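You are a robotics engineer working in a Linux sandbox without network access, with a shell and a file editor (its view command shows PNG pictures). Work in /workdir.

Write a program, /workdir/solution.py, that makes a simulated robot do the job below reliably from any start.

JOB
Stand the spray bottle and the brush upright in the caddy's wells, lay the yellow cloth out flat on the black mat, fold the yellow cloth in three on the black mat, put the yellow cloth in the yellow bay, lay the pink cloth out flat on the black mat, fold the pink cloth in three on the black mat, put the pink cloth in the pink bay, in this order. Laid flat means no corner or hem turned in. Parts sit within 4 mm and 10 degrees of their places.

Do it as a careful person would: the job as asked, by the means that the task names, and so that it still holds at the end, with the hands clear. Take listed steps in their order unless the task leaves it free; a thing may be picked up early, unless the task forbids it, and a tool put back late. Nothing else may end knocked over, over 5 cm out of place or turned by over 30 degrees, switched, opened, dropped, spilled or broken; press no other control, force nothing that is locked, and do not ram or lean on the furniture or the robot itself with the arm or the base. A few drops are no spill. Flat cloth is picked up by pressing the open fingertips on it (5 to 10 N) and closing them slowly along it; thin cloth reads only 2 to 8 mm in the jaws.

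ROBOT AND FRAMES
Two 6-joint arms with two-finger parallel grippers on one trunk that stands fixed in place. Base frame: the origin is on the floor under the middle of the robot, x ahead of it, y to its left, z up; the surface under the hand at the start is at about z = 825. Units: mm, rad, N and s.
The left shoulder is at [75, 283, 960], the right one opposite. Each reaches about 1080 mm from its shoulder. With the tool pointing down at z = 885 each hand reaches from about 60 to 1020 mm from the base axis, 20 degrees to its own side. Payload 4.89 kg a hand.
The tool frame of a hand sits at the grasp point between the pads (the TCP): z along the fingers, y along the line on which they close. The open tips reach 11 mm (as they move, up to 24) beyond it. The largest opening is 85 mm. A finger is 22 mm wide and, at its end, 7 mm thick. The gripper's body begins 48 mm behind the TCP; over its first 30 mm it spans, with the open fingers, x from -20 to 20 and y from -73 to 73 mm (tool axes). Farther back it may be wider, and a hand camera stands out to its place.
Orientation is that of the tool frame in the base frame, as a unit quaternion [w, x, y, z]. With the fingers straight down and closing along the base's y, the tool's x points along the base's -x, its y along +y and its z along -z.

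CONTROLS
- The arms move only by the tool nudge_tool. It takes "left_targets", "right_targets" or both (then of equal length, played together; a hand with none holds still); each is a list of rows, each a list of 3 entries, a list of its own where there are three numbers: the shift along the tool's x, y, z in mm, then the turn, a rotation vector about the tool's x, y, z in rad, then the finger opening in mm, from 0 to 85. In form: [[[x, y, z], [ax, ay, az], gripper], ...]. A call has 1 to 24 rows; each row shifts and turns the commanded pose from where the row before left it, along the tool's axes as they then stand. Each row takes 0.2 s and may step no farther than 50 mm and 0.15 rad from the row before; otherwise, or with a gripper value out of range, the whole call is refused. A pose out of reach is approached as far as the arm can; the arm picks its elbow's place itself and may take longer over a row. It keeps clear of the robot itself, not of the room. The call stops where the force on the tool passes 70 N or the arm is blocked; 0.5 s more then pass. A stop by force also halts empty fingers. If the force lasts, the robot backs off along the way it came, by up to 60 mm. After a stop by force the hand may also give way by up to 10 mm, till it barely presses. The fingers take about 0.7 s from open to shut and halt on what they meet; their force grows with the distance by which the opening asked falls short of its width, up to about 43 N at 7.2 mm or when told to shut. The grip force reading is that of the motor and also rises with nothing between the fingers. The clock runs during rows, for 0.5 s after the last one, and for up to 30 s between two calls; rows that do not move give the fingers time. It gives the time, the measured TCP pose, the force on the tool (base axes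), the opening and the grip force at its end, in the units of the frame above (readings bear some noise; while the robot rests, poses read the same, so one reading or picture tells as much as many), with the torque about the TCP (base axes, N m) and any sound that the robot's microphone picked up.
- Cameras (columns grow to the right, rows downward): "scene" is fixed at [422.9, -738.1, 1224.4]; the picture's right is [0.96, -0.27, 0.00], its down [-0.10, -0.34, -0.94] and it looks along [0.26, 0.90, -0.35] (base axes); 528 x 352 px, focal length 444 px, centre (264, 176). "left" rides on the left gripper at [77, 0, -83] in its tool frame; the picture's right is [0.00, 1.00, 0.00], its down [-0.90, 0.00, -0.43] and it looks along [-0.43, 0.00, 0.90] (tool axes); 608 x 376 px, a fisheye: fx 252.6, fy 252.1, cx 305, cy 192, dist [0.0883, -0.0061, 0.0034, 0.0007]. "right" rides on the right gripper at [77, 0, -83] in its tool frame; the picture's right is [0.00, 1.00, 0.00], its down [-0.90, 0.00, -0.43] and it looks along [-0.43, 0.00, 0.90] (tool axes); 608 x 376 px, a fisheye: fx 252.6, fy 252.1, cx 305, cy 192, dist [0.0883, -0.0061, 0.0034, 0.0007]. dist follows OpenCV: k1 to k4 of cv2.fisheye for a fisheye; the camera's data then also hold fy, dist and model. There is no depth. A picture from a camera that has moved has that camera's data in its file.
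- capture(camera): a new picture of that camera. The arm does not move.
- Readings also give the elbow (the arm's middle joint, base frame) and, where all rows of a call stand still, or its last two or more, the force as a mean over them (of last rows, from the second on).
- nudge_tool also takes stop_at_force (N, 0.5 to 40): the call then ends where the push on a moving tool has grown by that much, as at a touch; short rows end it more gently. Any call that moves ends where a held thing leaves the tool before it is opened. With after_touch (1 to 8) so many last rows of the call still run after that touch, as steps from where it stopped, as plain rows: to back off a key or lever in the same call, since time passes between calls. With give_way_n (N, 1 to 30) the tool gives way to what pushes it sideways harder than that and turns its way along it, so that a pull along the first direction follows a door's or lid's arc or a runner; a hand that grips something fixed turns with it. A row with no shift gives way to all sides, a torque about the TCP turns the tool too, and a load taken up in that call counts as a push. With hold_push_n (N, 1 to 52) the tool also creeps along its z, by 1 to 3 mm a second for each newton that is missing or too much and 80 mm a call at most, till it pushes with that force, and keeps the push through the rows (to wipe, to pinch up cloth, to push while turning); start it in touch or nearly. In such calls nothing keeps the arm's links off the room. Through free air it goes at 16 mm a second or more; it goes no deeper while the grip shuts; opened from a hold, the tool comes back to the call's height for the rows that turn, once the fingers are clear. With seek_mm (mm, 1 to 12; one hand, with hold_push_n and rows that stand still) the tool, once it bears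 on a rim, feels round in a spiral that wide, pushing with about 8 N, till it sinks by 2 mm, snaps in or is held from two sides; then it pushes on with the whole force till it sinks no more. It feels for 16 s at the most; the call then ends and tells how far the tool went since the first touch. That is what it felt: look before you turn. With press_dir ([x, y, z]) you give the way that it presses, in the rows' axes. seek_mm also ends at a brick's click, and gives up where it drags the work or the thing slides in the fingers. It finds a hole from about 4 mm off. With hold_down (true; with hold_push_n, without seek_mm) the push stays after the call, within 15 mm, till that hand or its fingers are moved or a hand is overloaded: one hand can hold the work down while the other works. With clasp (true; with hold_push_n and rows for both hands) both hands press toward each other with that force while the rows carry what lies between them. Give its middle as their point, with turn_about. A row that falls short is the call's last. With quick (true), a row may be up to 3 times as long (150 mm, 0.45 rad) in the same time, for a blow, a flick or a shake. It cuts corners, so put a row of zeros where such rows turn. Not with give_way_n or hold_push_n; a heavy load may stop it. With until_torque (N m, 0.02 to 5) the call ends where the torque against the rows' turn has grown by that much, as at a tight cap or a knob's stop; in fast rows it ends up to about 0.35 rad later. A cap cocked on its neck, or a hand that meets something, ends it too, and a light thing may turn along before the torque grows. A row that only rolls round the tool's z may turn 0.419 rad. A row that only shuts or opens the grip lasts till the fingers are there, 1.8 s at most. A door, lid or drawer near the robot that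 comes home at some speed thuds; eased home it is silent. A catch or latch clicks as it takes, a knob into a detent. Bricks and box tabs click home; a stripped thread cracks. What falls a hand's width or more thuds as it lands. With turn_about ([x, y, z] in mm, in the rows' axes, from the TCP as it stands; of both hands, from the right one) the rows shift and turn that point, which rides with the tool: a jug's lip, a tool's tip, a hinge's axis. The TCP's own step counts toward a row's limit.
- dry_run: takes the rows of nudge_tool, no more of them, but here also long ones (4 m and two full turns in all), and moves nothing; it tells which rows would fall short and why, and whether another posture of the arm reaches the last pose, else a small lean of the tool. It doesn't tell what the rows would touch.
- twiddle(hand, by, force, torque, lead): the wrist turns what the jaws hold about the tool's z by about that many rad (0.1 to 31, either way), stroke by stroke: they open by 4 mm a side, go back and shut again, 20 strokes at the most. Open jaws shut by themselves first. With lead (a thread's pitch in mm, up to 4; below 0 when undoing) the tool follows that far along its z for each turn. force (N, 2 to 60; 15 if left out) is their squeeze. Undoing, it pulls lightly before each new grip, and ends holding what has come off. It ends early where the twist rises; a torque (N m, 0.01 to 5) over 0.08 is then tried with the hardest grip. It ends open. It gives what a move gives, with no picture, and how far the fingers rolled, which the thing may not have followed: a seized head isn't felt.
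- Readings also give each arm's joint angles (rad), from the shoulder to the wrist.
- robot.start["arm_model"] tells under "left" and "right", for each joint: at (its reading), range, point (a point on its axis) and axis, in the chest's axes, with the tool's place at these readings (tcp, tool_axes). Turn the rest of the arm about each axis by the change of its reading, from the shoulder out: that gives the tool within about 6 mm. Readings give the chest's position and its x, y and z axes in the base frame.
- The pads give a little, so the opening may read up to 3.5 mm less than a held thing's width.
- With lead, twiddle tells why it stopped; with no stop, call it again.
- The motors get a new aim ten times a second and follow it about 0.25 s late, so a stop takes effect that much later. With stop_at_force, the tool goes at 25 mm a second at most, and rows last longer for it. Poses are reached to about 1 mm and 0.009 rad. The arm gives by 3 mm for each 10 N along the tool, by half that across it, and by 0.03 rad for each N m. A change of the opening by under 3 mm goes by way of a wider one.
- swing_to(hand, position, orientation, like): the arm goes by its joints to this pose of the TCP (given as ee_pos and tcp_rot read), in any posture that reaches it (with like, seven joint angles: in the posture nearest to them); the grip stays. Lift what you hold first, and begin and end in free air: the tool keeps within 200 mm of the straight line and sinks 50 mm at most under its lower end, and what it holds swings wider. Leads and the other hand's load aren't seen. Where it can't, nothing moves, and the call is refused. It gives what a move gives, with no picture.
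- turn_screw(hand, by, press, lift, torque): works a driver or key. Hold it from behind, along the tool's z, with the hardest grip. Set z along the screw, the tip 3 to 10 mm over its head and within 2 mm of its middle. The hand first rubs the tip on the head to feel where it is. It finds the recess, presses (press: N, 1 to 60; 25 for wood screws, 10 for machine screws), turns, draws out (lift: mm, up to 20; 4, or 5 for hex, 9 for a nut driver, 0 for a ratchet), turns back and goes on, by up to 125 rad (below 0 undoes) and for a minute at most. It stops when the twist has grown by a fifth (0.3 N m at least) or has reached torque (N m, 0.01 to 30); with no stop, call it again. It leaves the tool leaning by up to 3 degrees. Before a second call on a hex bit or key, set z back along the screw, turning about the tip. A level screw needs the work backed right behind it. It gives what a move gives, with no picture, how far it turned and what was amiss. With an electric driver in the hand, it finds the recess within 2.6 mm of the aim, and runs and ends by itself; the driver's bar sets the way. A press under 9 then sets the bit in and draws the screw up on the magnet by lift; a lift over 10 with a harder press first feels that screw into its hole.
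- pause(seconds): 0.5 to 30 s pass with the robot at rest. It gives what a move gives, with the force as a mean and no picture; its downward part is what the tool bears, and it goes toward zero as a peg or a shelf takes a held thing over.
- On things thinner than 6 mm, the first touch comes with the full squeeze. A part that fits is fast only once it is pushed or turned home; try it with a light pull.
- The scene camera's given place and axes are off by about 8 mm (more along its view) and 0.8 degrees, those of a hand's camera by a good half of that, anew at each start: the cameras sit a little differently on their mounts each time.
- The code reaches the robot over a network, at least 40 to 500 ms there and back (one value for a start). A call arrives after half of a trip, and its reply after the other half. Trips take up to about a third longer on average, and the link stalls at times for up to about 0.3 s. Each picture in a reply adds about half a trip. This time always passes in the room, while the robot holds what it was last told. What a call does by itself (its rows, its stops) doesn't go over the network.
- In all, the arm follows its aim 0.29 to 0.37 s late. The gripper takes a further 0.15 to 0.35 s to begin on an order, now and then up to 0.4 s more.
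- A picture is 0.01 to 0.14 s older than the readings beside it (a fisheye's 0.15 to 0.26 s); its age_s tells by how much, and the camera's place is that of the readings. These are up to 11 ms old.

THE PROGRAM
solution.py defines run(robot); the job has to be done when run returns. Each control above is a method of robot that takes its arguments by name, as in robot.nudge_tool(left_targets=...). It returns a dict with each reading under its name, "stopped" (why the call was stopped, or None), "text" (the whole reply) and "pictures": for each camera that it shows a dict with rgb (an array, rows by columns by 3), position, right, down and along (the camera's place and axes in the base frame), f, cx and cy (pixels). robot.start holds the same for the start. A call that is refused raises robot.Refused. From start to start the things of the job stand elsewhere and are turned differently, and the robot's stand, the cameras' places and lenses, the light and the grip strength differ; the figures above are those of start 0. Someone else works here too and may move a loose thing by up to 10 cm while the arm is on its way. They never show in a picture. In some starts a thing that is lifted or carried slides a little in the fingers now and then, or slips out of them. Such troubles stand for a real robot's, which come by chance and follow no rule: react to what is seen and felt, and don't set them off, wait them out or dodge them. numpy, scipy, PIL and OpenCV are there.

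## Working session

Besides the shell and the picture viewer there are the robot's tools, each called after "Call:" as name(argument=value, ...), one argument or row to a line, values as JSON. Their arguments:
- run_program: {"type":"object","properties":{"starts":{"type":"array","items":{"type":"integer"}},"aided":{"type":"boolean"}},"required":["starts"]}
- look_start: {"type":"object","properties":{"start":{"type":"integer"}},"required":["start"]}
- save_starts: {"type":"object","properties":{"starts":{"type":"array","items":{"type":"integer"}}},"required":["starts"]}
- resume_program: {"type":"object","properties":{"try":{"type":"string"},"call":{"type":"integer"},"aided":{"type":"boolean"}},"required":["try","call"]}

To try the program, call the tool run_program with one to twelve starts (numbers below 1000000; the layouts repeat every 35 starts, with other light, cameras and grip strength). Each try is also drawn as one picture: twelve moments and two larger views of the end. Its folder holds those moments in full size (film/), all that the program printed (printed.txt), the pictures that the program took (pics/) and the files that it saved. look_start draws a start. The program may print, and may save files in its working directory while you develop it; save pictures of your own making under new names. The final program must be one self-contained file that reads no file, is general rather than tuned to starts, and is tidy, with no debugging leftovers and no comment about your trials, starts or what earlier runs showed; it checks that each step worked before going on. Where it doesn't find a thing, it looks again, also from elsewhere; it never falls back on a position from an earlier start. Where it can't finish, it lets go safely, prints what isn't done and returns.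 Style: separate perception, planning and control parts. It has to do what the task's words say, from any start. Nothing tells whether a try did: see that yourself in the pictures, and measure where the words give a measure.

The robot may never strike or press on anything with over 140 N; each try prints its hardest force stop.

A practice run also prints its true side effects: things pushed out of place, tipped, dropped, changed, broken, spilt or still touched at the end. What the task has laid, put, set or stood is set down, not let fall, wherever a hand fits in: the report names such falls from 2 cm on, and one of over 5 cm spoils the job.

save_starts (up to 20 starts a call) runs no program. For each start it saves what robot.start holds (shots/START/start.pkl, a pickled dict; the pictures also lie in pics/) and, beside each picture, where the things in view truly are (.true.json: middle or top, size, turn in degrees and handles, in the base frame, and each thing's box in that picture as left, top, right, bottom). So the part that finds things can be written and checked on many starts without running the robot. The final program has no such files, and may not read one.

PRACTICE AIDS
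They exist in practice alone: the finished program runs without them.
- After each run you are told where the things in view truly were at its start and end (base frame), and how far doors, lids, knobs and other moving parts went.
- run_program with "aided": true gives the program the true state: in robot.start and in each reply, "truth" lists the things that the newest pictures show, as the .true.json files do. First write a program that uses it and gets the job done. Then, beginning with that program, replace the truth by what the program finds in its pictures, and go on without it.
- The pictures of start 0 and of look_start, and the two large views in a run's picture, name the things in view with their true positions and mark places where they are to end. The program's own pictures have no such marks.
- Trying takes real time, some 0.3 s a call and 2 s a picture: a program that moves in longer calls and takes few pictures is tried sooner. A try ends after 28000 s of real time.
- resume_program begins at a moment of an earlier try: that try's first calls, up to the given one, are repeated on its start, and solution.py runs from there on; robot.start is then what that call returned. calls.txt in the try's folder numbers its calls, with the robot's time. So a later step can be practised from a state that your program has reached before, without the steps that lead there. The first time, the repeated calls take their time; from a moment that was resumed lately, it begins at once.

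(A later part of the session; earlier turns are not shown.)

View /tmp/a.png

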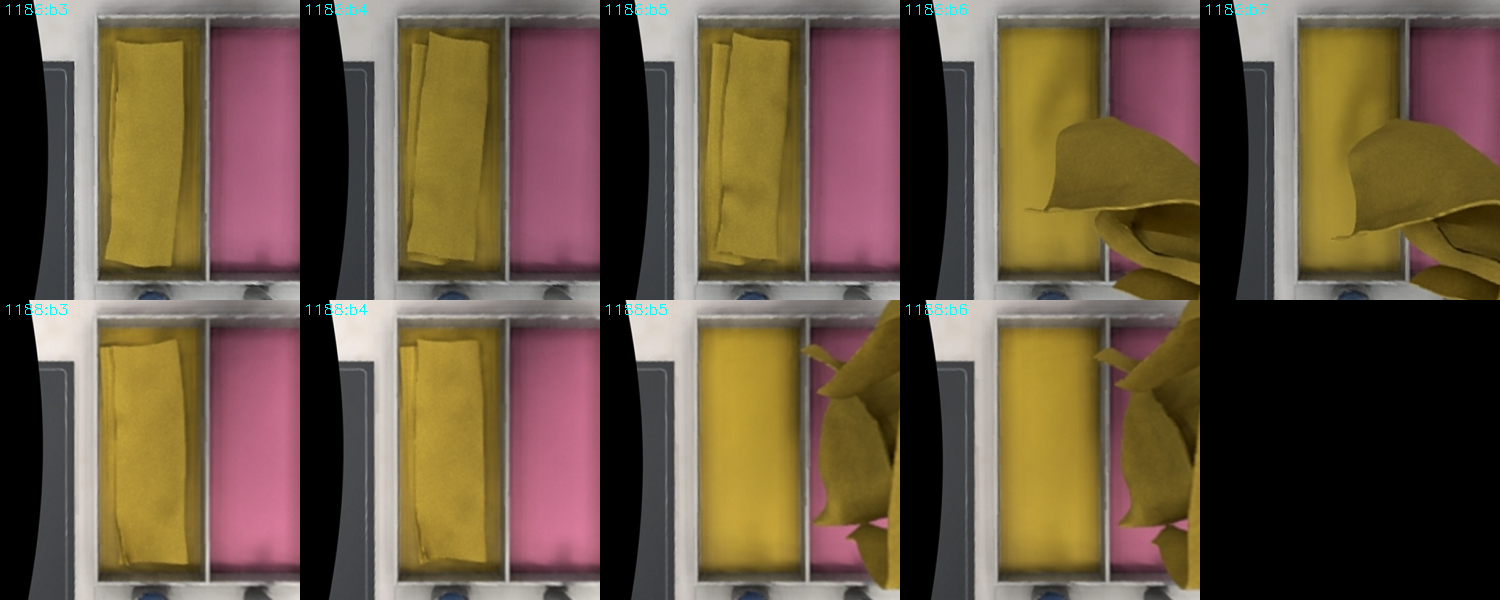

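```bash
cd /workdir && wc -l src/* && cat src/52_cloth_job.py
```

```text
   114 src/10_geometry.py
   169 src/20_camera.py
   268 src/21_cloth.py
   238 src/22_things.py
   112 src/30_arms.py
   128 src/31_holds.py
   244 src/32_grips.py
   113 src/40_control.py
    75 src/41_bench.py
   103 src/42_thing_hand.py
   269 src/43_cloth_hands.py
    68 src/50_scene.py
   168 src/51_things_job.py
   321 src/52_cloth_job.py
    41 src/60_run.py
  2431 total


# ----------------------------------------------------------------------------
# The job: one cloth from its heap to its bay
# ----------------------------------------------------------------------------

MOST_LAYS, MOST_SPREADS, MOST_STROKES, MOST_NUDGES, MOST_ROUNDS = 18, 5, 6, 3, 4
SMALL_TUCK = 10.0               # a turned corner that casts no shadow is taken to lie beneath if it is no deeper
SEARCH_PLACES = ((0.0, 290.0), (200.0, 310.0), (0.0, 0.0), (100.0, 400.0))
HEM_OPENING, HEM_INSET, HEM_MARGIN = 32.0, 16.0, 18.0
FIRST_FLAP, STRIP_WIDTH = 78.0, 86.0
SCOOP_OPENING, SCOOP_GAP, SCOOP_PUSH, THREE_LAYERS = 39.0, 4.0, 10.0, 2.3
SCOOPS = ((3.2, 28.0), (4.2, 40.0), (3.6, 20.0))        # the strip's thickness, and the fingers' distance from its ends
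MOST_TRAILING, BAY_FLOOR, SLIP = 85.0, CADDY_FLOOR - MAT_THICKNESS, 3.5


class ClothJob:
    def __init__(self, scene, colour):
        self.scene, self.hands, self.mat, self.colour = scene, scene.hands, scene.mat, colour
        self.planner = Planner(scene.mat, scene.obstacles)
        self.work = ClothHands(scene.hands, self.planner)
        self.rng, self.last_seen, self.best_side = np.random.default_rng(VAR), None, np.zeros(2)
        self.empty_bay, self.put, self.flaw = None, False, None

    # Looking

    def _on_table(self, u, v):
        """Where cloth can lie outside the caddy, whose floors have the cloths' colours."""
        local = self.planner.obstacles.caddy.local(self.mat.world(np.stack([u, v], -1)))
        return (u > -175) & (np.abs(local[..., :2]) > CADDY_SIZE / 2 + 1).any(-1)

    def _look(self, centre, looks):
        """The cloth's outline in a picture from above a place."""
        hand = RIGHT if centre[1] < 170 else LEFT
        centre = np.asarray(centre, float)
        goals = {hand: self.planner.view(hand, centre, looks if hand == RIGHT else (U,), self.hands.aim[hand].yaw)}
        if OTHER[hand] not in self.work.held:
            goals[OTHER[hand]] = self.work.parked(OTHER[hand])
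        self.work.travel(goals)
        outline = find_cloth(self.hands.look(hand), self.mat, self.colour, self._on_table, centre)
        if outline: log('view', _n[0], 'area %.0f' % outline.area, 'hid %d' % outline.hidden.sum(), [(int(k.at[0]), int(k.at[1]), int(100 * k.trust)) for k in outline.corners if k.trust > 0.1])
        return outline

    def _search(self):
        for place in ([] if self.last_seen is None else [self.last_seen]) + list(SEARCH_PLACES):
            outline = self._look(place, (U, -U) if 80 < place[1] else (U, V, -U, -V))
            if outline is None:
                continue
            if outline.hidden.sum() > 10 or norm(outline.centre - place) > 110:
                long_way = np.argmax(np.ptp(outline.points, axis=0))
                outline = self._look(outline.centre, ((V, -V), (U, -U))[long_way]) or outline
            self.last_seen = outline.centre
            return outline
        return None

    def survey(self):
        """The cloth's whole outline, looked for where it was last, then all over the table and in the caddy."""
        outline = self._search() or (self._fetch_from_caddy() and self._search())
        if not outline:
            raise Failed(f"the {self.colour} cloth was not found")
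        return outline

    def _bay(self):
        caddy = self.scene.obstacles.caddy
        return Frame(caddy.world(BAYS[self.colour]), caddy.yaw)

    def _bay_picture(self):
        view = self.scene.measure_caddy(BAYS[self.colour] + 52 * U)
        DEBUG_bay(self, view)
        return BayPicture(view, self._bay())

    # Laying out

    def lay_flat(self):
        """Lays the cloth out, again and again, till it is seen to lie flat; gives its box.

        A small tuck that outlasts several lays is left in, and noted as a flaw.
        """
        vain, spreads = 0, 0
        for _ in range(MOST_LAYS):
            self.scene.mind_time()
            box = Box(self.survey())
            if box.spread():
                vain, spreads = 0, spreads + 1
                box = self._smooth(box, spreads >= MOST_SPREADS)
                self.best_side = -box.roughest_side()
            if box.flat() or (spreads >= MOST_SPREADS and box.nearly_flat()):
                self.flaw = None if box.flat() else "a corner or hem stayed turned in when it was laid out"
                return box
            vain += 1
            self._lay_anew(box.outline, vain % 3 > 0, vain > 1)
        raise Failed(f"the {self.colour} cloth would not lie flat")

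    def _lay_anew(self, outline, by_hem, bold):
        """Takes the cloth by both ends of a hem, at once or one by one, and lays it out; if bold, by a blunt end too."""
        work = self.work
        lay = by_hem and self.planner.hem(outline, self.best_side, self.rng)
        self.best_side = np.zeros(2)
        if lay:
            log('HEM', [(p.at.round(), round(p.trust, 2)) for p in lay.pinches.values()], lay.lane.drag, kinds(lay))
            self._take(lay.pinches)
        else:
            pinch = self.planner.single(outline, self.rng)
            if pinch is None:
                raise Failed(f"the {self.colour} cloth lies out of reach")
            log('ONE', pinch.at.round(), round(pinch.trust, 2), np.degrees(norm(pinch.lean)).round())
            work.travel({RIGHT: work.parked(RIGHT)})
            self._take({LEFT: pinch})
        for offset in deg([0, 50, -50]):
            if list(work.held) != [LEFT]:
                break
            work.travel({RIGHT: work.parked(RIGHT)})
            self.last_seen = np.array([0.0, 130.0])
            if not work.trail_out(self.planner.trail_turn(work.grip(LEFT), offset)[0]) or work.held[LEFT].trust < 0.45:
                break
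            lay = self._take_second((0.0, 0.0), (V,), True, SURE)
            if lay and lay.lane is DIAGONAL_LANE:
                work.lay_out(lay)
                work.let_go([h for h in work.held if h == RIGHT])
                lay = LEFT in work.held and self._take_second((60.0, 0.0), (U, V), False, 0.0 if bold or offset else SURE)
        if len(work.held) == 2:
            work.lay_out(lay)
            self.last_seen = np.zeros(2)
        work.set_down()

    def _take(self, pinches):
        """Pinches corners; a hand that comes up empty looks again and tries once more."""
        if self.work.pinch(pinches):
            return
        for hand in [h for h in pinches if h not in self.work.held]:
            old = pinches[hand]
            self.hands.move({hand: self.planner.pose(old, 70.0)._replace(grip=OPEN)})
            outline = find_cloth(self.hands.look(hand), self.mat, self.colour, self._on_table, old.at, 110)
            near = [c for c in (outline.corners if outline else []) if norm(c.at - old.at) < 50]
            corner = max(near, key=lambda c: c.trust, default=None)
            options = self.planner.corner_pinches(hand, corner, len(pinches) == 1) if corner else []
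            options = [p for p in options if abs(p.yaw - old.yaw) < 0.5]
            log('RETRY', hand, corner and round(corner.trust, 2), len(options))
            if options:
                self.work.pinch({hand: old._replace(at=options[0].at + 3 * old.inward)})

    def _take_second(self, place, looks, may_be_opposite, least_trust):
        """Takes another corner with the right hand while the left holds one; gives the lay for the two."""
        outline = self._look(place, looks)
        lay = outline and self.planner.second(outline, self.work.grip(LEFT), may_be_opposite, least_trust)
        if lay:
            log('DIAG' if lay.lane is DIAGONAL_LANE else 'SECOND', lay.pinches[RIGHT].at.round(), round(lay.pinches[RIGHT].trust, 2), 'd', round(norm(lay.pinches[RIGHT].at - lay.pinches[LEFT].at)), lay.lane.drag, kinds(lay), np.degrees(norm(lay.pinches[LEFT].lean)).round())
            self.hands.move({LEFT: Pose(lean=lay.pinches[LEFT].lean)})
            self._take({RIGHT: lay.pinches[RIGHT]})
        return lay if RIGHT in self.work.held else None

    def _smooth(self, box, last):
        """Rolls out the turned corners of a spread cloth and draws it square on the mat; gives its box after that.

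        The last time, it goes on round a corner that stays turned in.
        """
        rolled = []
        for stroke in range(MOST_STROKES):
            DEBUG_box(self, box)
            blunt = [] if box.outline.hidden.any() else box.blunt_corners()
            tries = {s: 3 if box.creased_at(s) else 1 if box.missing(s) > SMALL_TUCK else 0 if last else 2 for s in blunt}
            hopeful = [s for s in blunt if rolled.count(s) < tries[s]]
            stuck = blunt and not hopeful and (not last or box.nearly_flat())
            if box.flat() or not box.spread() or len(blunt) > 2 or stuck:
                break
            if hopeful and (stroke or box.outline.area > 0.93 * CLOTH_SIDE ** 2):
                signs = min(hopeful, key=rolled.count)
                self._unroll(box, signs, signs in rolled)
                rolled.append(signs)
            else:
                moves = (stroke % 2 and stretching_moves(box)) or smoothing_moves(box)
                log('SLIDE', [(h[0], at.round(), d.round()) for h, (at, d) in moves.items()])
                self.work.slide(moves)
            self.last_seen = np.zeros(2)
            box = Box(self.survey())
        return box

    def _unroll(self, box, signs, again):
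        """Strokes a turned corner out; a flap on top that stayed is combed out against a finger that pins the cloth."""
        on_top, inward = box.creased_at(signs) or box.missing(signs) > SMALL_TUCK, box.inward(signs)
        behind = Corner(box.corner(signs) + (2 * max(box.missing(signs), 10) + 8) * inward, -inward, 0.0)
        pins = self.planner.pinches(RIGHT, behind, 0.0, COMB_OPENING) if on_top and again else []
        log('COMB' if pins else 'UNROLL', signs, on_top)
        if pins:
            self.work.travel({LEFT: self.work.parked(LEFT)})
            self.work.comb({RIGHT: pins[0]}, 0.0)
        else:
            self.work.slide(unrolling_moves(box, signs, on_top))

    # Folding

    def fold_in_three(self, box):
        """Folds both sides of the flat cloth over its middle; gives the strip's box, None if a fold went wrong."""
        work = self.work
        for side, floor, width in ((-1, 2.0, CLOTH_SIDE - FIRST_FLAP), (1, 4.0, STRIP_WIDTH)):
            across = -side * box.axes[0]
            rims = {h: Corner(box.hem_point(0, side, SIDE[h] * (box.size[1] / 2 - HEM_MARGIN)), across, 1.0) for h in HANDS}
            pinches = self.planner.pair(rims, HEM_INSET, HEM_OPENING)
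            if pinches and not work.pinch(pinches):
                work.pinch({h: p._replace(at=p.at + 6 * across) for h, p in pinches.items() if h not in work.held})
            if len(work.held) < 2:
                work.undo_pinch(list(work.held))
                return None
            places = work.turn_over(box.point((side * (width - box.size[0] / 2), 0)), across, floor)
            self.last_seen = box.point((-side * (box.size[0] - width) / 2, 0))
            self.best_side = across
            work.comb({h: pinch._replace(at=places[h] - 16 * across) for h, pinch in pinches.items()}, floor)
            box = Box(self.survey())
            DEBUG_folded(self, 'FOLDED', box)
            if not box.folded_to(width) or DEBUG_force(self, 'fold%d' % side):
                if box.size[0] < CLOTH_SIDE / 2:
                    self._open_strip(box)
                return None
        return box

    def _open_strip(self, box):
        """Takes a badly folded strip by its top flap and lays it out again."""
        lay = self.planner.top_flap(box)
        log('OPEN', lay and lay.lane.drag)
        if lay and self.work.pinch(lay.pinches, floor=4.0):
            self.work.lay_out(lay)
            self.last_seen, self.best_side = np.zeros(2), -lay.lane.drag
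        self.work.set_down()

    # Putting away

    def _scoop(self, box, thickness, margin):
        """Takes the strip's near edge with all its layers: the outer fingers start on the mat beside it."""
        a, b = box.axes
        pinches = {}
        for hand in HANDS:
            rim = Corner(box.hem_point(0, -1, SIDE[hand] * (box.size[1] / 2 - margin)), a, 1.0)
            options = self.planner.pinches(hand, rim, SCOOP_OPENING / 2 - SCOOP_GAP, SCOOP_OPENING)
            if not options:
                return False
            pinches[hand] = min(options, key=lambda p: SIDE[hand] * direction(p.yaw - self.mat.yaw) @ b)
        log('STRIP')
        return self.work.pinch(pinches, thickness)

    def _take_strip(self, box):
        """Scoops the strip up till both hands have enough of it; gives its last box, None if it came undone."""
        for scoop in SCOOPS:
            if self._scoop(box, *scoop) and (min(map(self.hands.width, HANDS)) > THREE_LAYERS or scoop is SCOOPS[-1]) and not DEBUG_force(self, 'scoop'):
                return box
            self.work.undo_pinch(list(self.work.held), 4.0, 2.0)
            box = Box(self.survey())
            DEBUG_folded(self, 'AGAIN', box)
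            if not box.folded_to(STRIP_WIDTH):
                break
        return None

    def _hangs_folded(self):
        """Whether no flap of the lifted strip has fallen open to trail on the mat."""
        reach = [trailing(self.hands.look(h), self.mat, self.colour, HANGING_PLACE) for h in HANDS]
        log('HANG', np.round(reach), DEBUG_true(self, self.mat)); DEBUG_lose(self)
        return max(reach) < MOST_TRAILING and not DEBUG_force(self, 'hang')

    def _centred(self, allowed):
        """Slides the strip to the middle of its bay. False if it isn't seen to lie there."""
        for nudges in range(MOST_NUDGES + 1):
            picture, bay = self._bay_picture(), self._bay()
            strip = picture.strip(self.empty_bay)
            within = strip is not None and picture.over_walls(self.colour) <= 15
            log('INBAY', strip and (strip.centre.round(1), round(np.degrees(strip.angle), 1)), within, DEBUG_true(self, bay))
            if strip is None or nudges == MOST_NUDGES or (within and norm(strip.centre) < allowed and abs(strip.angle) < deg(5)):
                return within
            log('NUDGE')
            self.work.shift_strip(Frame(bay.world(strip.centre), bay.yaw + strip.angle),
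                                  Frame(bay.world(-SLIP * unit(strip.centre)), bay.yaw))

    def _fetch_from_caddy(self):
        """Takes the cloth back to the mat from wherever it lies in or on the caddy. False if none was got."""
        places = self._bay_picture().likely_cloth(self.empty_bay, self.colour)
        inside = (np.abs(self._bay().local(places)[:, :2]) < BAY_SIZE / 2).all(1)
        tried = []
        for at in self.mat.local(np.r_[places[inside], places[~inside]])[:, :2]:
            if len(tried) < 4 and all(norm(at - other) > 50 for other in tried):
                options = [p for way in (V, U) for p in self.planner.pinches(RIGHT, Corner(at, way, 0.0), 0.0, 40.0)]
                if options:
                    tried.append(at)
                    log('FETCH', at.round())
                    if self.work.pinch({RIGHT: options[0]}, floor=BAY_FLOOR + 4.0):
                        self.work.bring_back()
                        self.last_seen, self.best_side = np.zeros(2), np.zeros(2)
                        return True
        return False

    def put_away(self, box):
        """Carries the strip to its bay. True if it is seen to lie there; if not, it is taken back to the mat."""
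        work = self.work
        self.empty_bay = self._bay_picture()
        box = self._take_strip(box)
        if box is None:
            return False
        bay = self._bay()
        places = {h: (work.where(h)[:2] - box.centre) @ box.axes.T - SIDE[h] * V - SCOOP_PUSH * U for h in HANDS}
        if not (work.hoist_strip(bay, places, bay.yaw - self.mat.yaw - box.angle) and self._hangs_folded()
                and work.carry_strip(bay, places)):
            work.bring_back()
            return False
        work.bed_strip(bay, places)
        if self._centred(3.0):
            return True
        self._fetch_from_caddy()
        return False

    def do(self):
        """Lays the cloth out, folds it and puts it away, unless it is seen to lie in its bay as it was put."""
        self.work.held.clear()
        if self.put and self._centred(7.0):
            return self.flaw
        self.put, self.empty_bay = False, self.empty_bay or self._bay_picture()
        log('CLOTH', self.colour)
        for _ in range(MOST_ROUNDS):
            box = self.lay_flat(); say(self.hands, 'FLAT %s' % self.flaw)
            box = self.fold_in_three(box)
            self.put = bool(box) and self.put_away(box)
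            if self.put:
                say(self.hands, 'DONE ' + self.colour)
                return self.flaw
        raise Failed(f"the {self.colour} cloth could not be folded and put in its bay")
```

```bash
cd /workdir && cat src/43_cloth_hands.py
```

```text
# ----------------------------------------------------------------------------
# Control: handling cloth
# ----------------------------------------------------------------------------

PINCH_PUSH = 8.0
LEAST_CLOTH, ONE_PLEAT = 1.0, 3.3       # openings: below the first the jaws are empty
COMB_STEP, COMB_OPENING = 1.0, 50.0
HANGING_PLACE, STRIP_HEIGHT, STRIP_LEAN, STRIP_RELEASE = 90.0, 105.0, deg(20), 22.0


def step_tilt(step, opening):
    """The hand's tilt that sets one fingertip so much higher than the other."""
    return np.clip(step / (opening + 7), -0.2, 0.2)


class ClothHands(Bench):
    """Pinches, lays and smooths cloth. held has the pinch of each hand that holds some."""

    def __init__(self, hands, planner):
        super().__init__(hands, planner.mat)
        self.planner, self.held = planner, {}

    def grip(self, hand):
        """A hand's pinch as the hand now stands."""
        pinch, aim = self.held[hand], self.hands.aim[hand]
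        return pinch._replace(at=self.where(hand)[:2], inward=turned(pinch.inward, aim.yaw - pinch.yaw), yaw=aim.yaw,
                              lean=aim.lean, bisector=turned(pinch.bisector, aim.yaw - pinch.yaw))

    def holding(self):
        """Whether every hand still has its cloth; those that have not are struck off."""
        lost = [h for h in self.held if self.hands.width(h) < LEAST_CLOTH]
        for hand in lost:
            del self.held[hand]
        return not lost

    def _at(self, hand, h, shift=(0.0, 0.0)):
        """The present place, shifted along the mat, with the fingertips h over it."""
        return Pose(self.mat.world(self.where(hand)[:2] + shift, h + 11 * np.sin(norm(self.hands.aim[hand].lean))))

    def _work_jaws(self, openings, shifts, push, step_up=0.0):
        """Goes through openings while pressing down. Each hand shifts by so much per mm of opening,
        and tilts so that the finger which stands still is step_up higher than the other."""
        paths = {}
        for hand, shift in shifts.items():
            start = self.hands.aim[hand]
            paths[hand] = [start] * 3
            for k, opening in enumerate(openings):
                creep = 0.03 * (k % 2) * U          # rows that move keep to their time
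                offset = self.mat.along(shift * (opening - start.grip) + creep)
                sink = tip_rise(opening) - tip_rise(start.grip)
                tilt = (step_tilt(step_up, start.grip) - step_tilt(step_up, opening)) * self.mat.along(unit(shift))[:2]
                paths[hand].append(Pose(start.p + offset - sink * UP, start.yaw, opening, start.lean + tilt))
        self.hands.press(paths, push)

    def pinch(self, pinches, thickness=0.0, floor=0.0):
        """Presses open fingertips on the cloth and draws the outer one in. True if all hold it.

        With a thickness, the inner finger stands on so much cloth and the outer one beside it.
        """
        pinches = {h: p._replace(lean=p.lean + step_tilt(thickness, p.opening) * self.mat.along(p.inward)[:2])
                   for h, p in pinches.items()}
        self.travel({h: self.planner.pose(p, 40.0) for h, p in pinches.items()})
        self.hands.move({h: self.planner.pose(p, floor + thickness + 4.0) for h, p in pinches.items()}, step=20.0)
        opening = max(p.opening for p in pinches.values())
        self._work_jaws(np.r_[np.linspace(opening, 0, 9)[1:], 0, 0, 0],
                        {h: -p.inward / 2 for h, p in pinches.items()}, PINCH_PUSH, thickness)
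        say(self.hands, ' shut', *pinches)
        self.held.update(pinches)
        self.hands.move({h: self._at(h, floor + thickness + 14.0)._replace(lean=p.lean) for h, p in pinches.items()}, step=10.0)
        say(self.hands, ' pinched', *pinches)
        return self.holding()

    def _lift_off(self, hands):
        self.hands.move({h: Pose(self.hands.aim[h].p + 45 * UP) for h in hands}, step=25.0)
        for hand in hands:
            self.held.pop(hand, None)

    def let_go(self, hands):
        """Lowers what the hands hold, opens them and lifts them off."""
        if hands:
            self.hands.move({h: self._at(h, 12.0) for h in hands})
            self.hands.move({h: Pose(grip=45.0) for h in hands})
            self._lift_off(hands)

    def undo_pinch(self, hands, floor=0.0, extra=14.0):
        """Sets a pinched rim down with its edge outward and draws the pleat out flat."""
        if not hands:
            return
        grips = {h: self.grip(h) for h in hands}
        self.hands.move({h: [self._at(h, floor + z, d * g.inward) for d, z in ((0.0, 11.0), (8.0, 3.0))]
                         for h, g in grips.items()}, step=8.0)
        self.stroke({h: -8.0 * g.inward for h, g in grips.items()})
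        opening = max(g.opening for g in grips.values()) + extra
        self._work_jaws(np.r_[np.linspace(0, opening, 10)[1:], opening, opening],
                        {h: -g.inward / 2 for h, g in grips.items()}, STROKE_PUSH)
        self._lift_off(hands)

    def slide(self, moves, floor=0.0):
        """Presses shut fingertips on the cloth and draws it along: by hand, a place and a shift."""
        poses = {}
        for hand, (at, shift) in moves.items():
            yaw = self.planner.free_yaw(hand, (at, at + shift), self.hands.aim[hand].yaw)
            poses[hand] = Pose(self.mat.world(at, 40.0), yaw, 0.0, UPRIGHT)
        self.travel(poses)
        self.hands.move({h: self._at(h, floor + 3.0) for h in moves}, step=20.0)
        self.stroke({h: shift for h, (_, shift) in moves.items()})
        self.hands.move({h: self._at(h, 30.0) for h in moves}, step=25.0)

    def trail_out(self, turn):
        """Lets the cloth hang from the left hand and draws it out along the table."""
        world, (u, v, h), aim = self.mat.world, self.where(LEFT), self.hands.aim[LEFT]
        rise = [aim._replace(p=world((u, v), max(h, 60.0))),
                Pose(world((0.2 * u, v), max(h, 190.0)), aim.yaw + 0.3 * turn, 0.0, UPRIGHT),
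                Pose(world((10, -60), 360.0), aim.yaw + turn, 0.0, UPRIGHT)]
        lane = (((15, -110), 360.0), ((15, -110), 326.0), ((8, 0), 271.0), ((-10, 215), 46.0), ((-10, 245), 21.0))
        if self.hands.move({LEFT: [within_reach(LEFT, pose) for pose in rise]}):
            self.hands.move({LEFT: [Pose(world(*stage)) for stage in lane]}, step=35.0)
        say(self.hands, ' trailed', LEFT)
        return self.holding()

    def _hoist(self, lay):
        """Lifts the cloth with both hands and swings it to the start of its lane."""
        lane, start = lay.lane, {h: self.where(h)[:2] for h in HANDS}
        middle, hem = (start[LEFT] + start[RIGHT]) / 2, start[LEFT] - start[RIGHT]
        swing = wrap(heading(lane.left) - heading(hem))
        along, top = lane.way[0]
        goals = {h: [] for h in HANDS}
        for t, rise in ((0.1, 0.33), (0.3, 0.67), (0.6, 0.95), (1.0, 1.0)):
            centre = middle * (1 - t) + (along * lane.drag + (lane.middle @ lane.left) * lane.left) * t
            half = direction(heading(hem) + swing * t) * norm(hem) / 2
            for h in HANDS:
                aim = self.hands.aim[h]
                pose = Pose(self.mat.world(centre + SIDE[h] * half, top * rise), aim.yaw + lay.turns[h] * t, 0.0,
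                            turned(aim.lean, swing * t))
                goals[h].append(within_reach(h, pose))
        self.hands.move(goals)
        return self.holding()

    def lay_out(self, lay):
        """Lifts the cloth, draws it taut between the hands and lays it down along the lane."""
        lane, hands = lay.lane, self.hands
        middle = (lay.ends[LEFT] + lay.ends[RIGHT]) / 2

        def stage(span, along, height, across=lane.left):
            at = along * lane.drag + (middle @ lane.left) * lane.left
            poses = {h: hands.aim[h]._replace(p=self.mat.world(at + SIDE[h] * span / 2 * across, height)) for h in HANDS}
            upright = {h: within_reach(h, pose._replace(lean=UPRIGHT)) for h, pose in poses.items()}
            return upright if gap_between(upright[LEFT], upright[RIGHT]) > 0 else poses

        if self._hoist(lay):
            widest = min(CLOTH_SIDE + 10, norm(lay.ends[LEFT] - lay.ends[RIGHT]) + 4)
            hands.move({h: Pose(pose.p) for h, pose in stage(widest, *lane.way[0]).items()}, step=3.0, stop_at_force=1.2)
        span = norm(hands.pos(LEFT) - hands.pos(RIGHT)) - 7
        say(hands, ' taut %.0f' % span, LEFT, RIGHT)
        end, across = middle @ lane.drag, unit(lay.ends[LEFT] - lay.ends[RIGHT])
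        stages = [stage(span, *point) for point in lane.way[1:]]
        stages += [stage(span, end - 45, 45.0, across), stage(span, end, 16.0, across)]
        for _ in HANDS:
            if hands.move({h: [poses[h] for poses in stages] for h in HANDS}, step=28.0):
                break
            stages = [poses for poses in stages if poses[LEFT].p[2] < hands.aim[LEFT].p[2]] or stages[-1:]
        say(hands, ' laid', LEFT, RIGHT)
        return self.holding()

    def set_down(self):
        """Releases cloth that was drawn along: a single pleat is drawn flat, a bunch is let go."""
        if len(self.held) == 2 and gap_between(*(self.hands.aim[h]._replace(lean=UPRIGHT) for h in HANDS)) < 2:
            self._release([RIGHT])
            self.travel({RIGHT: self.parked(RIGHT)})
        self._release(list(self.held))

    def _release(self, hands):
        if any(self.hands.aim[h].lean.any() for h in hands):
            self.hands.move({h: Pose(lean=UPRIGHT) for h in hands})
        self.undo_pinch([h for h in hands if self.hands.width(h) < ONE_PLEAT or self.held[h].trust > SURE])
        self.let_go([h for h in hands if h in self.held])

    def turn_over(self, hinge, drag, floor):
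        """Carries the held hem over a line through hinge and lets it go on the far side; gives where, by hand."""
        goals = {}
        for hand in HANDS:
            at = self.where(hand)[:2]
            radius = (hinge - at) @ drag
            goals[hand] = [Pose(self.mat.world(at + drag * (radius * (1 - np.cos(t)) - 6 * t / np.pi),
                                               floor + 7 + 0.8 * radius * np.sin(t)))
                           for t in np.linspace(0, np.pi, 9)[1:]]
        self.hands.move(goals, step=15.0)
        say(self.hands, ' flipped', LEFT, RIGHT)
        places = {h: self.where(h)[:2] for h in HANDS}
        self.hands.move({h: [self._at(h, floor + 7, 0.75 * opening * drag)._replace(grip=opening) for opening in (8.0, 16.0, 24.0)]
                         for h in HANDS}, rest=2)
        self._lift_off(HANDS)
        return places

    def comb(self, pins, floor):
        """Pins the cloth with one fingertip of each hand while the other one opens away inward, to stroke a hem out."""
        tilt = step_tilt(COMB_STEP, 0.0)
        self.travel({h: Pose(self.mat.world(p.at, 40.0), p.yaw, 0.0, p.lean + tilt * self.mat.along(p.inward)[:2])
                     for h, p in pins.items()})
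        self.hands.move({h: self._at(h, floor + 2.0) for h in pins}, step=20.0)
        openings = np.r_[np.linspace(0, COMB_OPENING, 9)[1:], COMB_OPENING, COMB_OPENING]
        self._work_jaws(openings, {h: p.inward / 2 for h, p in pins.items()}, STROKE_PUSH, -COMB_STEP)
        self._lift_off(list(pins))

    def shift_strip(self, start, end):
        """Presses the right hand's open fingertips on a strip and slides it from one frame to another."""
        low = 6.0 - tip_rise(70.0)
        self.travel({RIGHT: Pose(start.world((0, 0), 50.0), start.yaw, 70.0, UPRIGHT)})
        self.hands.move({RIGHT: Pose(start.world((0, 0), low))}, step=20.0)
        hands = self.hands
        path = hands.paths({RIGHT: Pose(end.world((0, 0), low), end.yaw)}, step=3.0)[RIGHT]
        hands.press({RIGHT: [hands.aim[RIGHT]] * 7 + path}, STROKE_PUSH)
        self._lift_off([RIGHT])

    def hoist_strip(self, bay, places, turn):
        """Lifts folded cloth by its edge till it hangs over the mat, in line with the hands' places in a bay."""
        goals = {}
        for hand, place in places.items():
            hanging = self.mat.world((HANGING_PLACE, self.mat.local(bay.world(place))[1]), STRIP_HEIGHT)
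            goals[hand] = [Pose(self.mat.world(self.where(hand)[:2] + 15 * U, 60.0)),
                           Pose(hanging, self.hands.aim[hand].yaw + turn)]
        self.hands.move(goals, step=25.0)
        say(self.hands, ' hoisted', LEFT, RIGHT)
        return self.holding()

    def carry_strip(self, bay, places):
        """Takes the hanging cloth over the caddy's walls to a bay."""
        goals = {}
        for hand, place in places.items():
            over = bay.world(place + 35 * U, STRIP_HEIGHT + 12)
            lean = lean_to_reach(hand, over - 50 * UP, bay.along(U)[:2], STRIP_LEAN * bay.along(U)[:2])
            goals[hand] = [Pose(self.hands.aim[hand].p + 14 * UP + self.mat.along(20 * U)), Pose(over, lean=lean)]
        self.hands.move(goals, step=25.0)
        say(self.hands, ' over', LEFT, RIGHT)
        return self.holding()

    def bring_back(self):
        """Lifts whatever is still held till it hangs free, and lets it down on the mat."""
        hands = self.hands
        if len(self.held) == 1:
            (hand,) = self.held
            self.travel({OTHER[hand]: self.parked(OTHER[hand])})
            aim, high = hands.aim[hand], self.mat.world((10.0, 0.0), 360.0)
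            lift = [aim._replace(p=self.mat.world(self.where(hand), h)) for h in (120.0, 240.0, 360.0)]
            yaw = np.clip(aim.yaw, *(arm_heading(hand, high) + np.array([-2.4, 2.4])))
            hands.move({hand: [within_reach(hand, pose) for pose in lift + [Pose(high, yaw, 0.0, UPRIGHT)]]}, step=30.0)
            hands.move({hand: [Pose(self.mat.world((60.0, 0.0), 260.0)), Pose(self.mat.world((-110.0, 0.0), 30.0))]}, step=30.0)
        elif self.held:
            hands.move({h: [Pose(self.mat.world((u, self.where(h)[1]), height), lean=UPRIGHT)
                            for u, height in ((HANGING_PLACE - 30, STRIP_HEIGHT + 20), (-90.0, 20.0))] for h in HANDS}, step=25.0)
        self.let_go(list(self.held))

    def bed_strip(self, bay, places):
        """Lays the hanging cloth down in the bay, lets its edge fall outward and draws the fingers off."""
        hands, goals = self.hands, {}
        for hand, place in places.items():
            aim = hands.aim[hand]
            low = 3.0 + (STRIP_RELEASE / 2 + 7) * np.sin(norm(aim.lean))
            goals[hand] = [Pose(bay.world(place + ahead * U, low + height),
                                lean=lean_to_reach(hand, bay.world(place + ahead * U, low + height), bay.along(U)[:2],
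                                                   STRIP_LEAN * bay.along(U)[:2]))
                           for ahead, height in ((35, 52), (20, 24), (9, 7), (0, 0))]
        hands.move(goals, step=10.0, stop_at_force=10.0)
        say(hands, ' bedded', LEFT, RIGHT)
        hands.move({h: Pose(grip=STRIP_RELEASE) for h in places})
        hands.move({h: Pose(hands.aim[h].p + 30 * unit(UP - 0.6 * np.r_[hands.aim[h].lean, 0])) for h in places}, step=8.0)
        self._lift_off(list(places))
```

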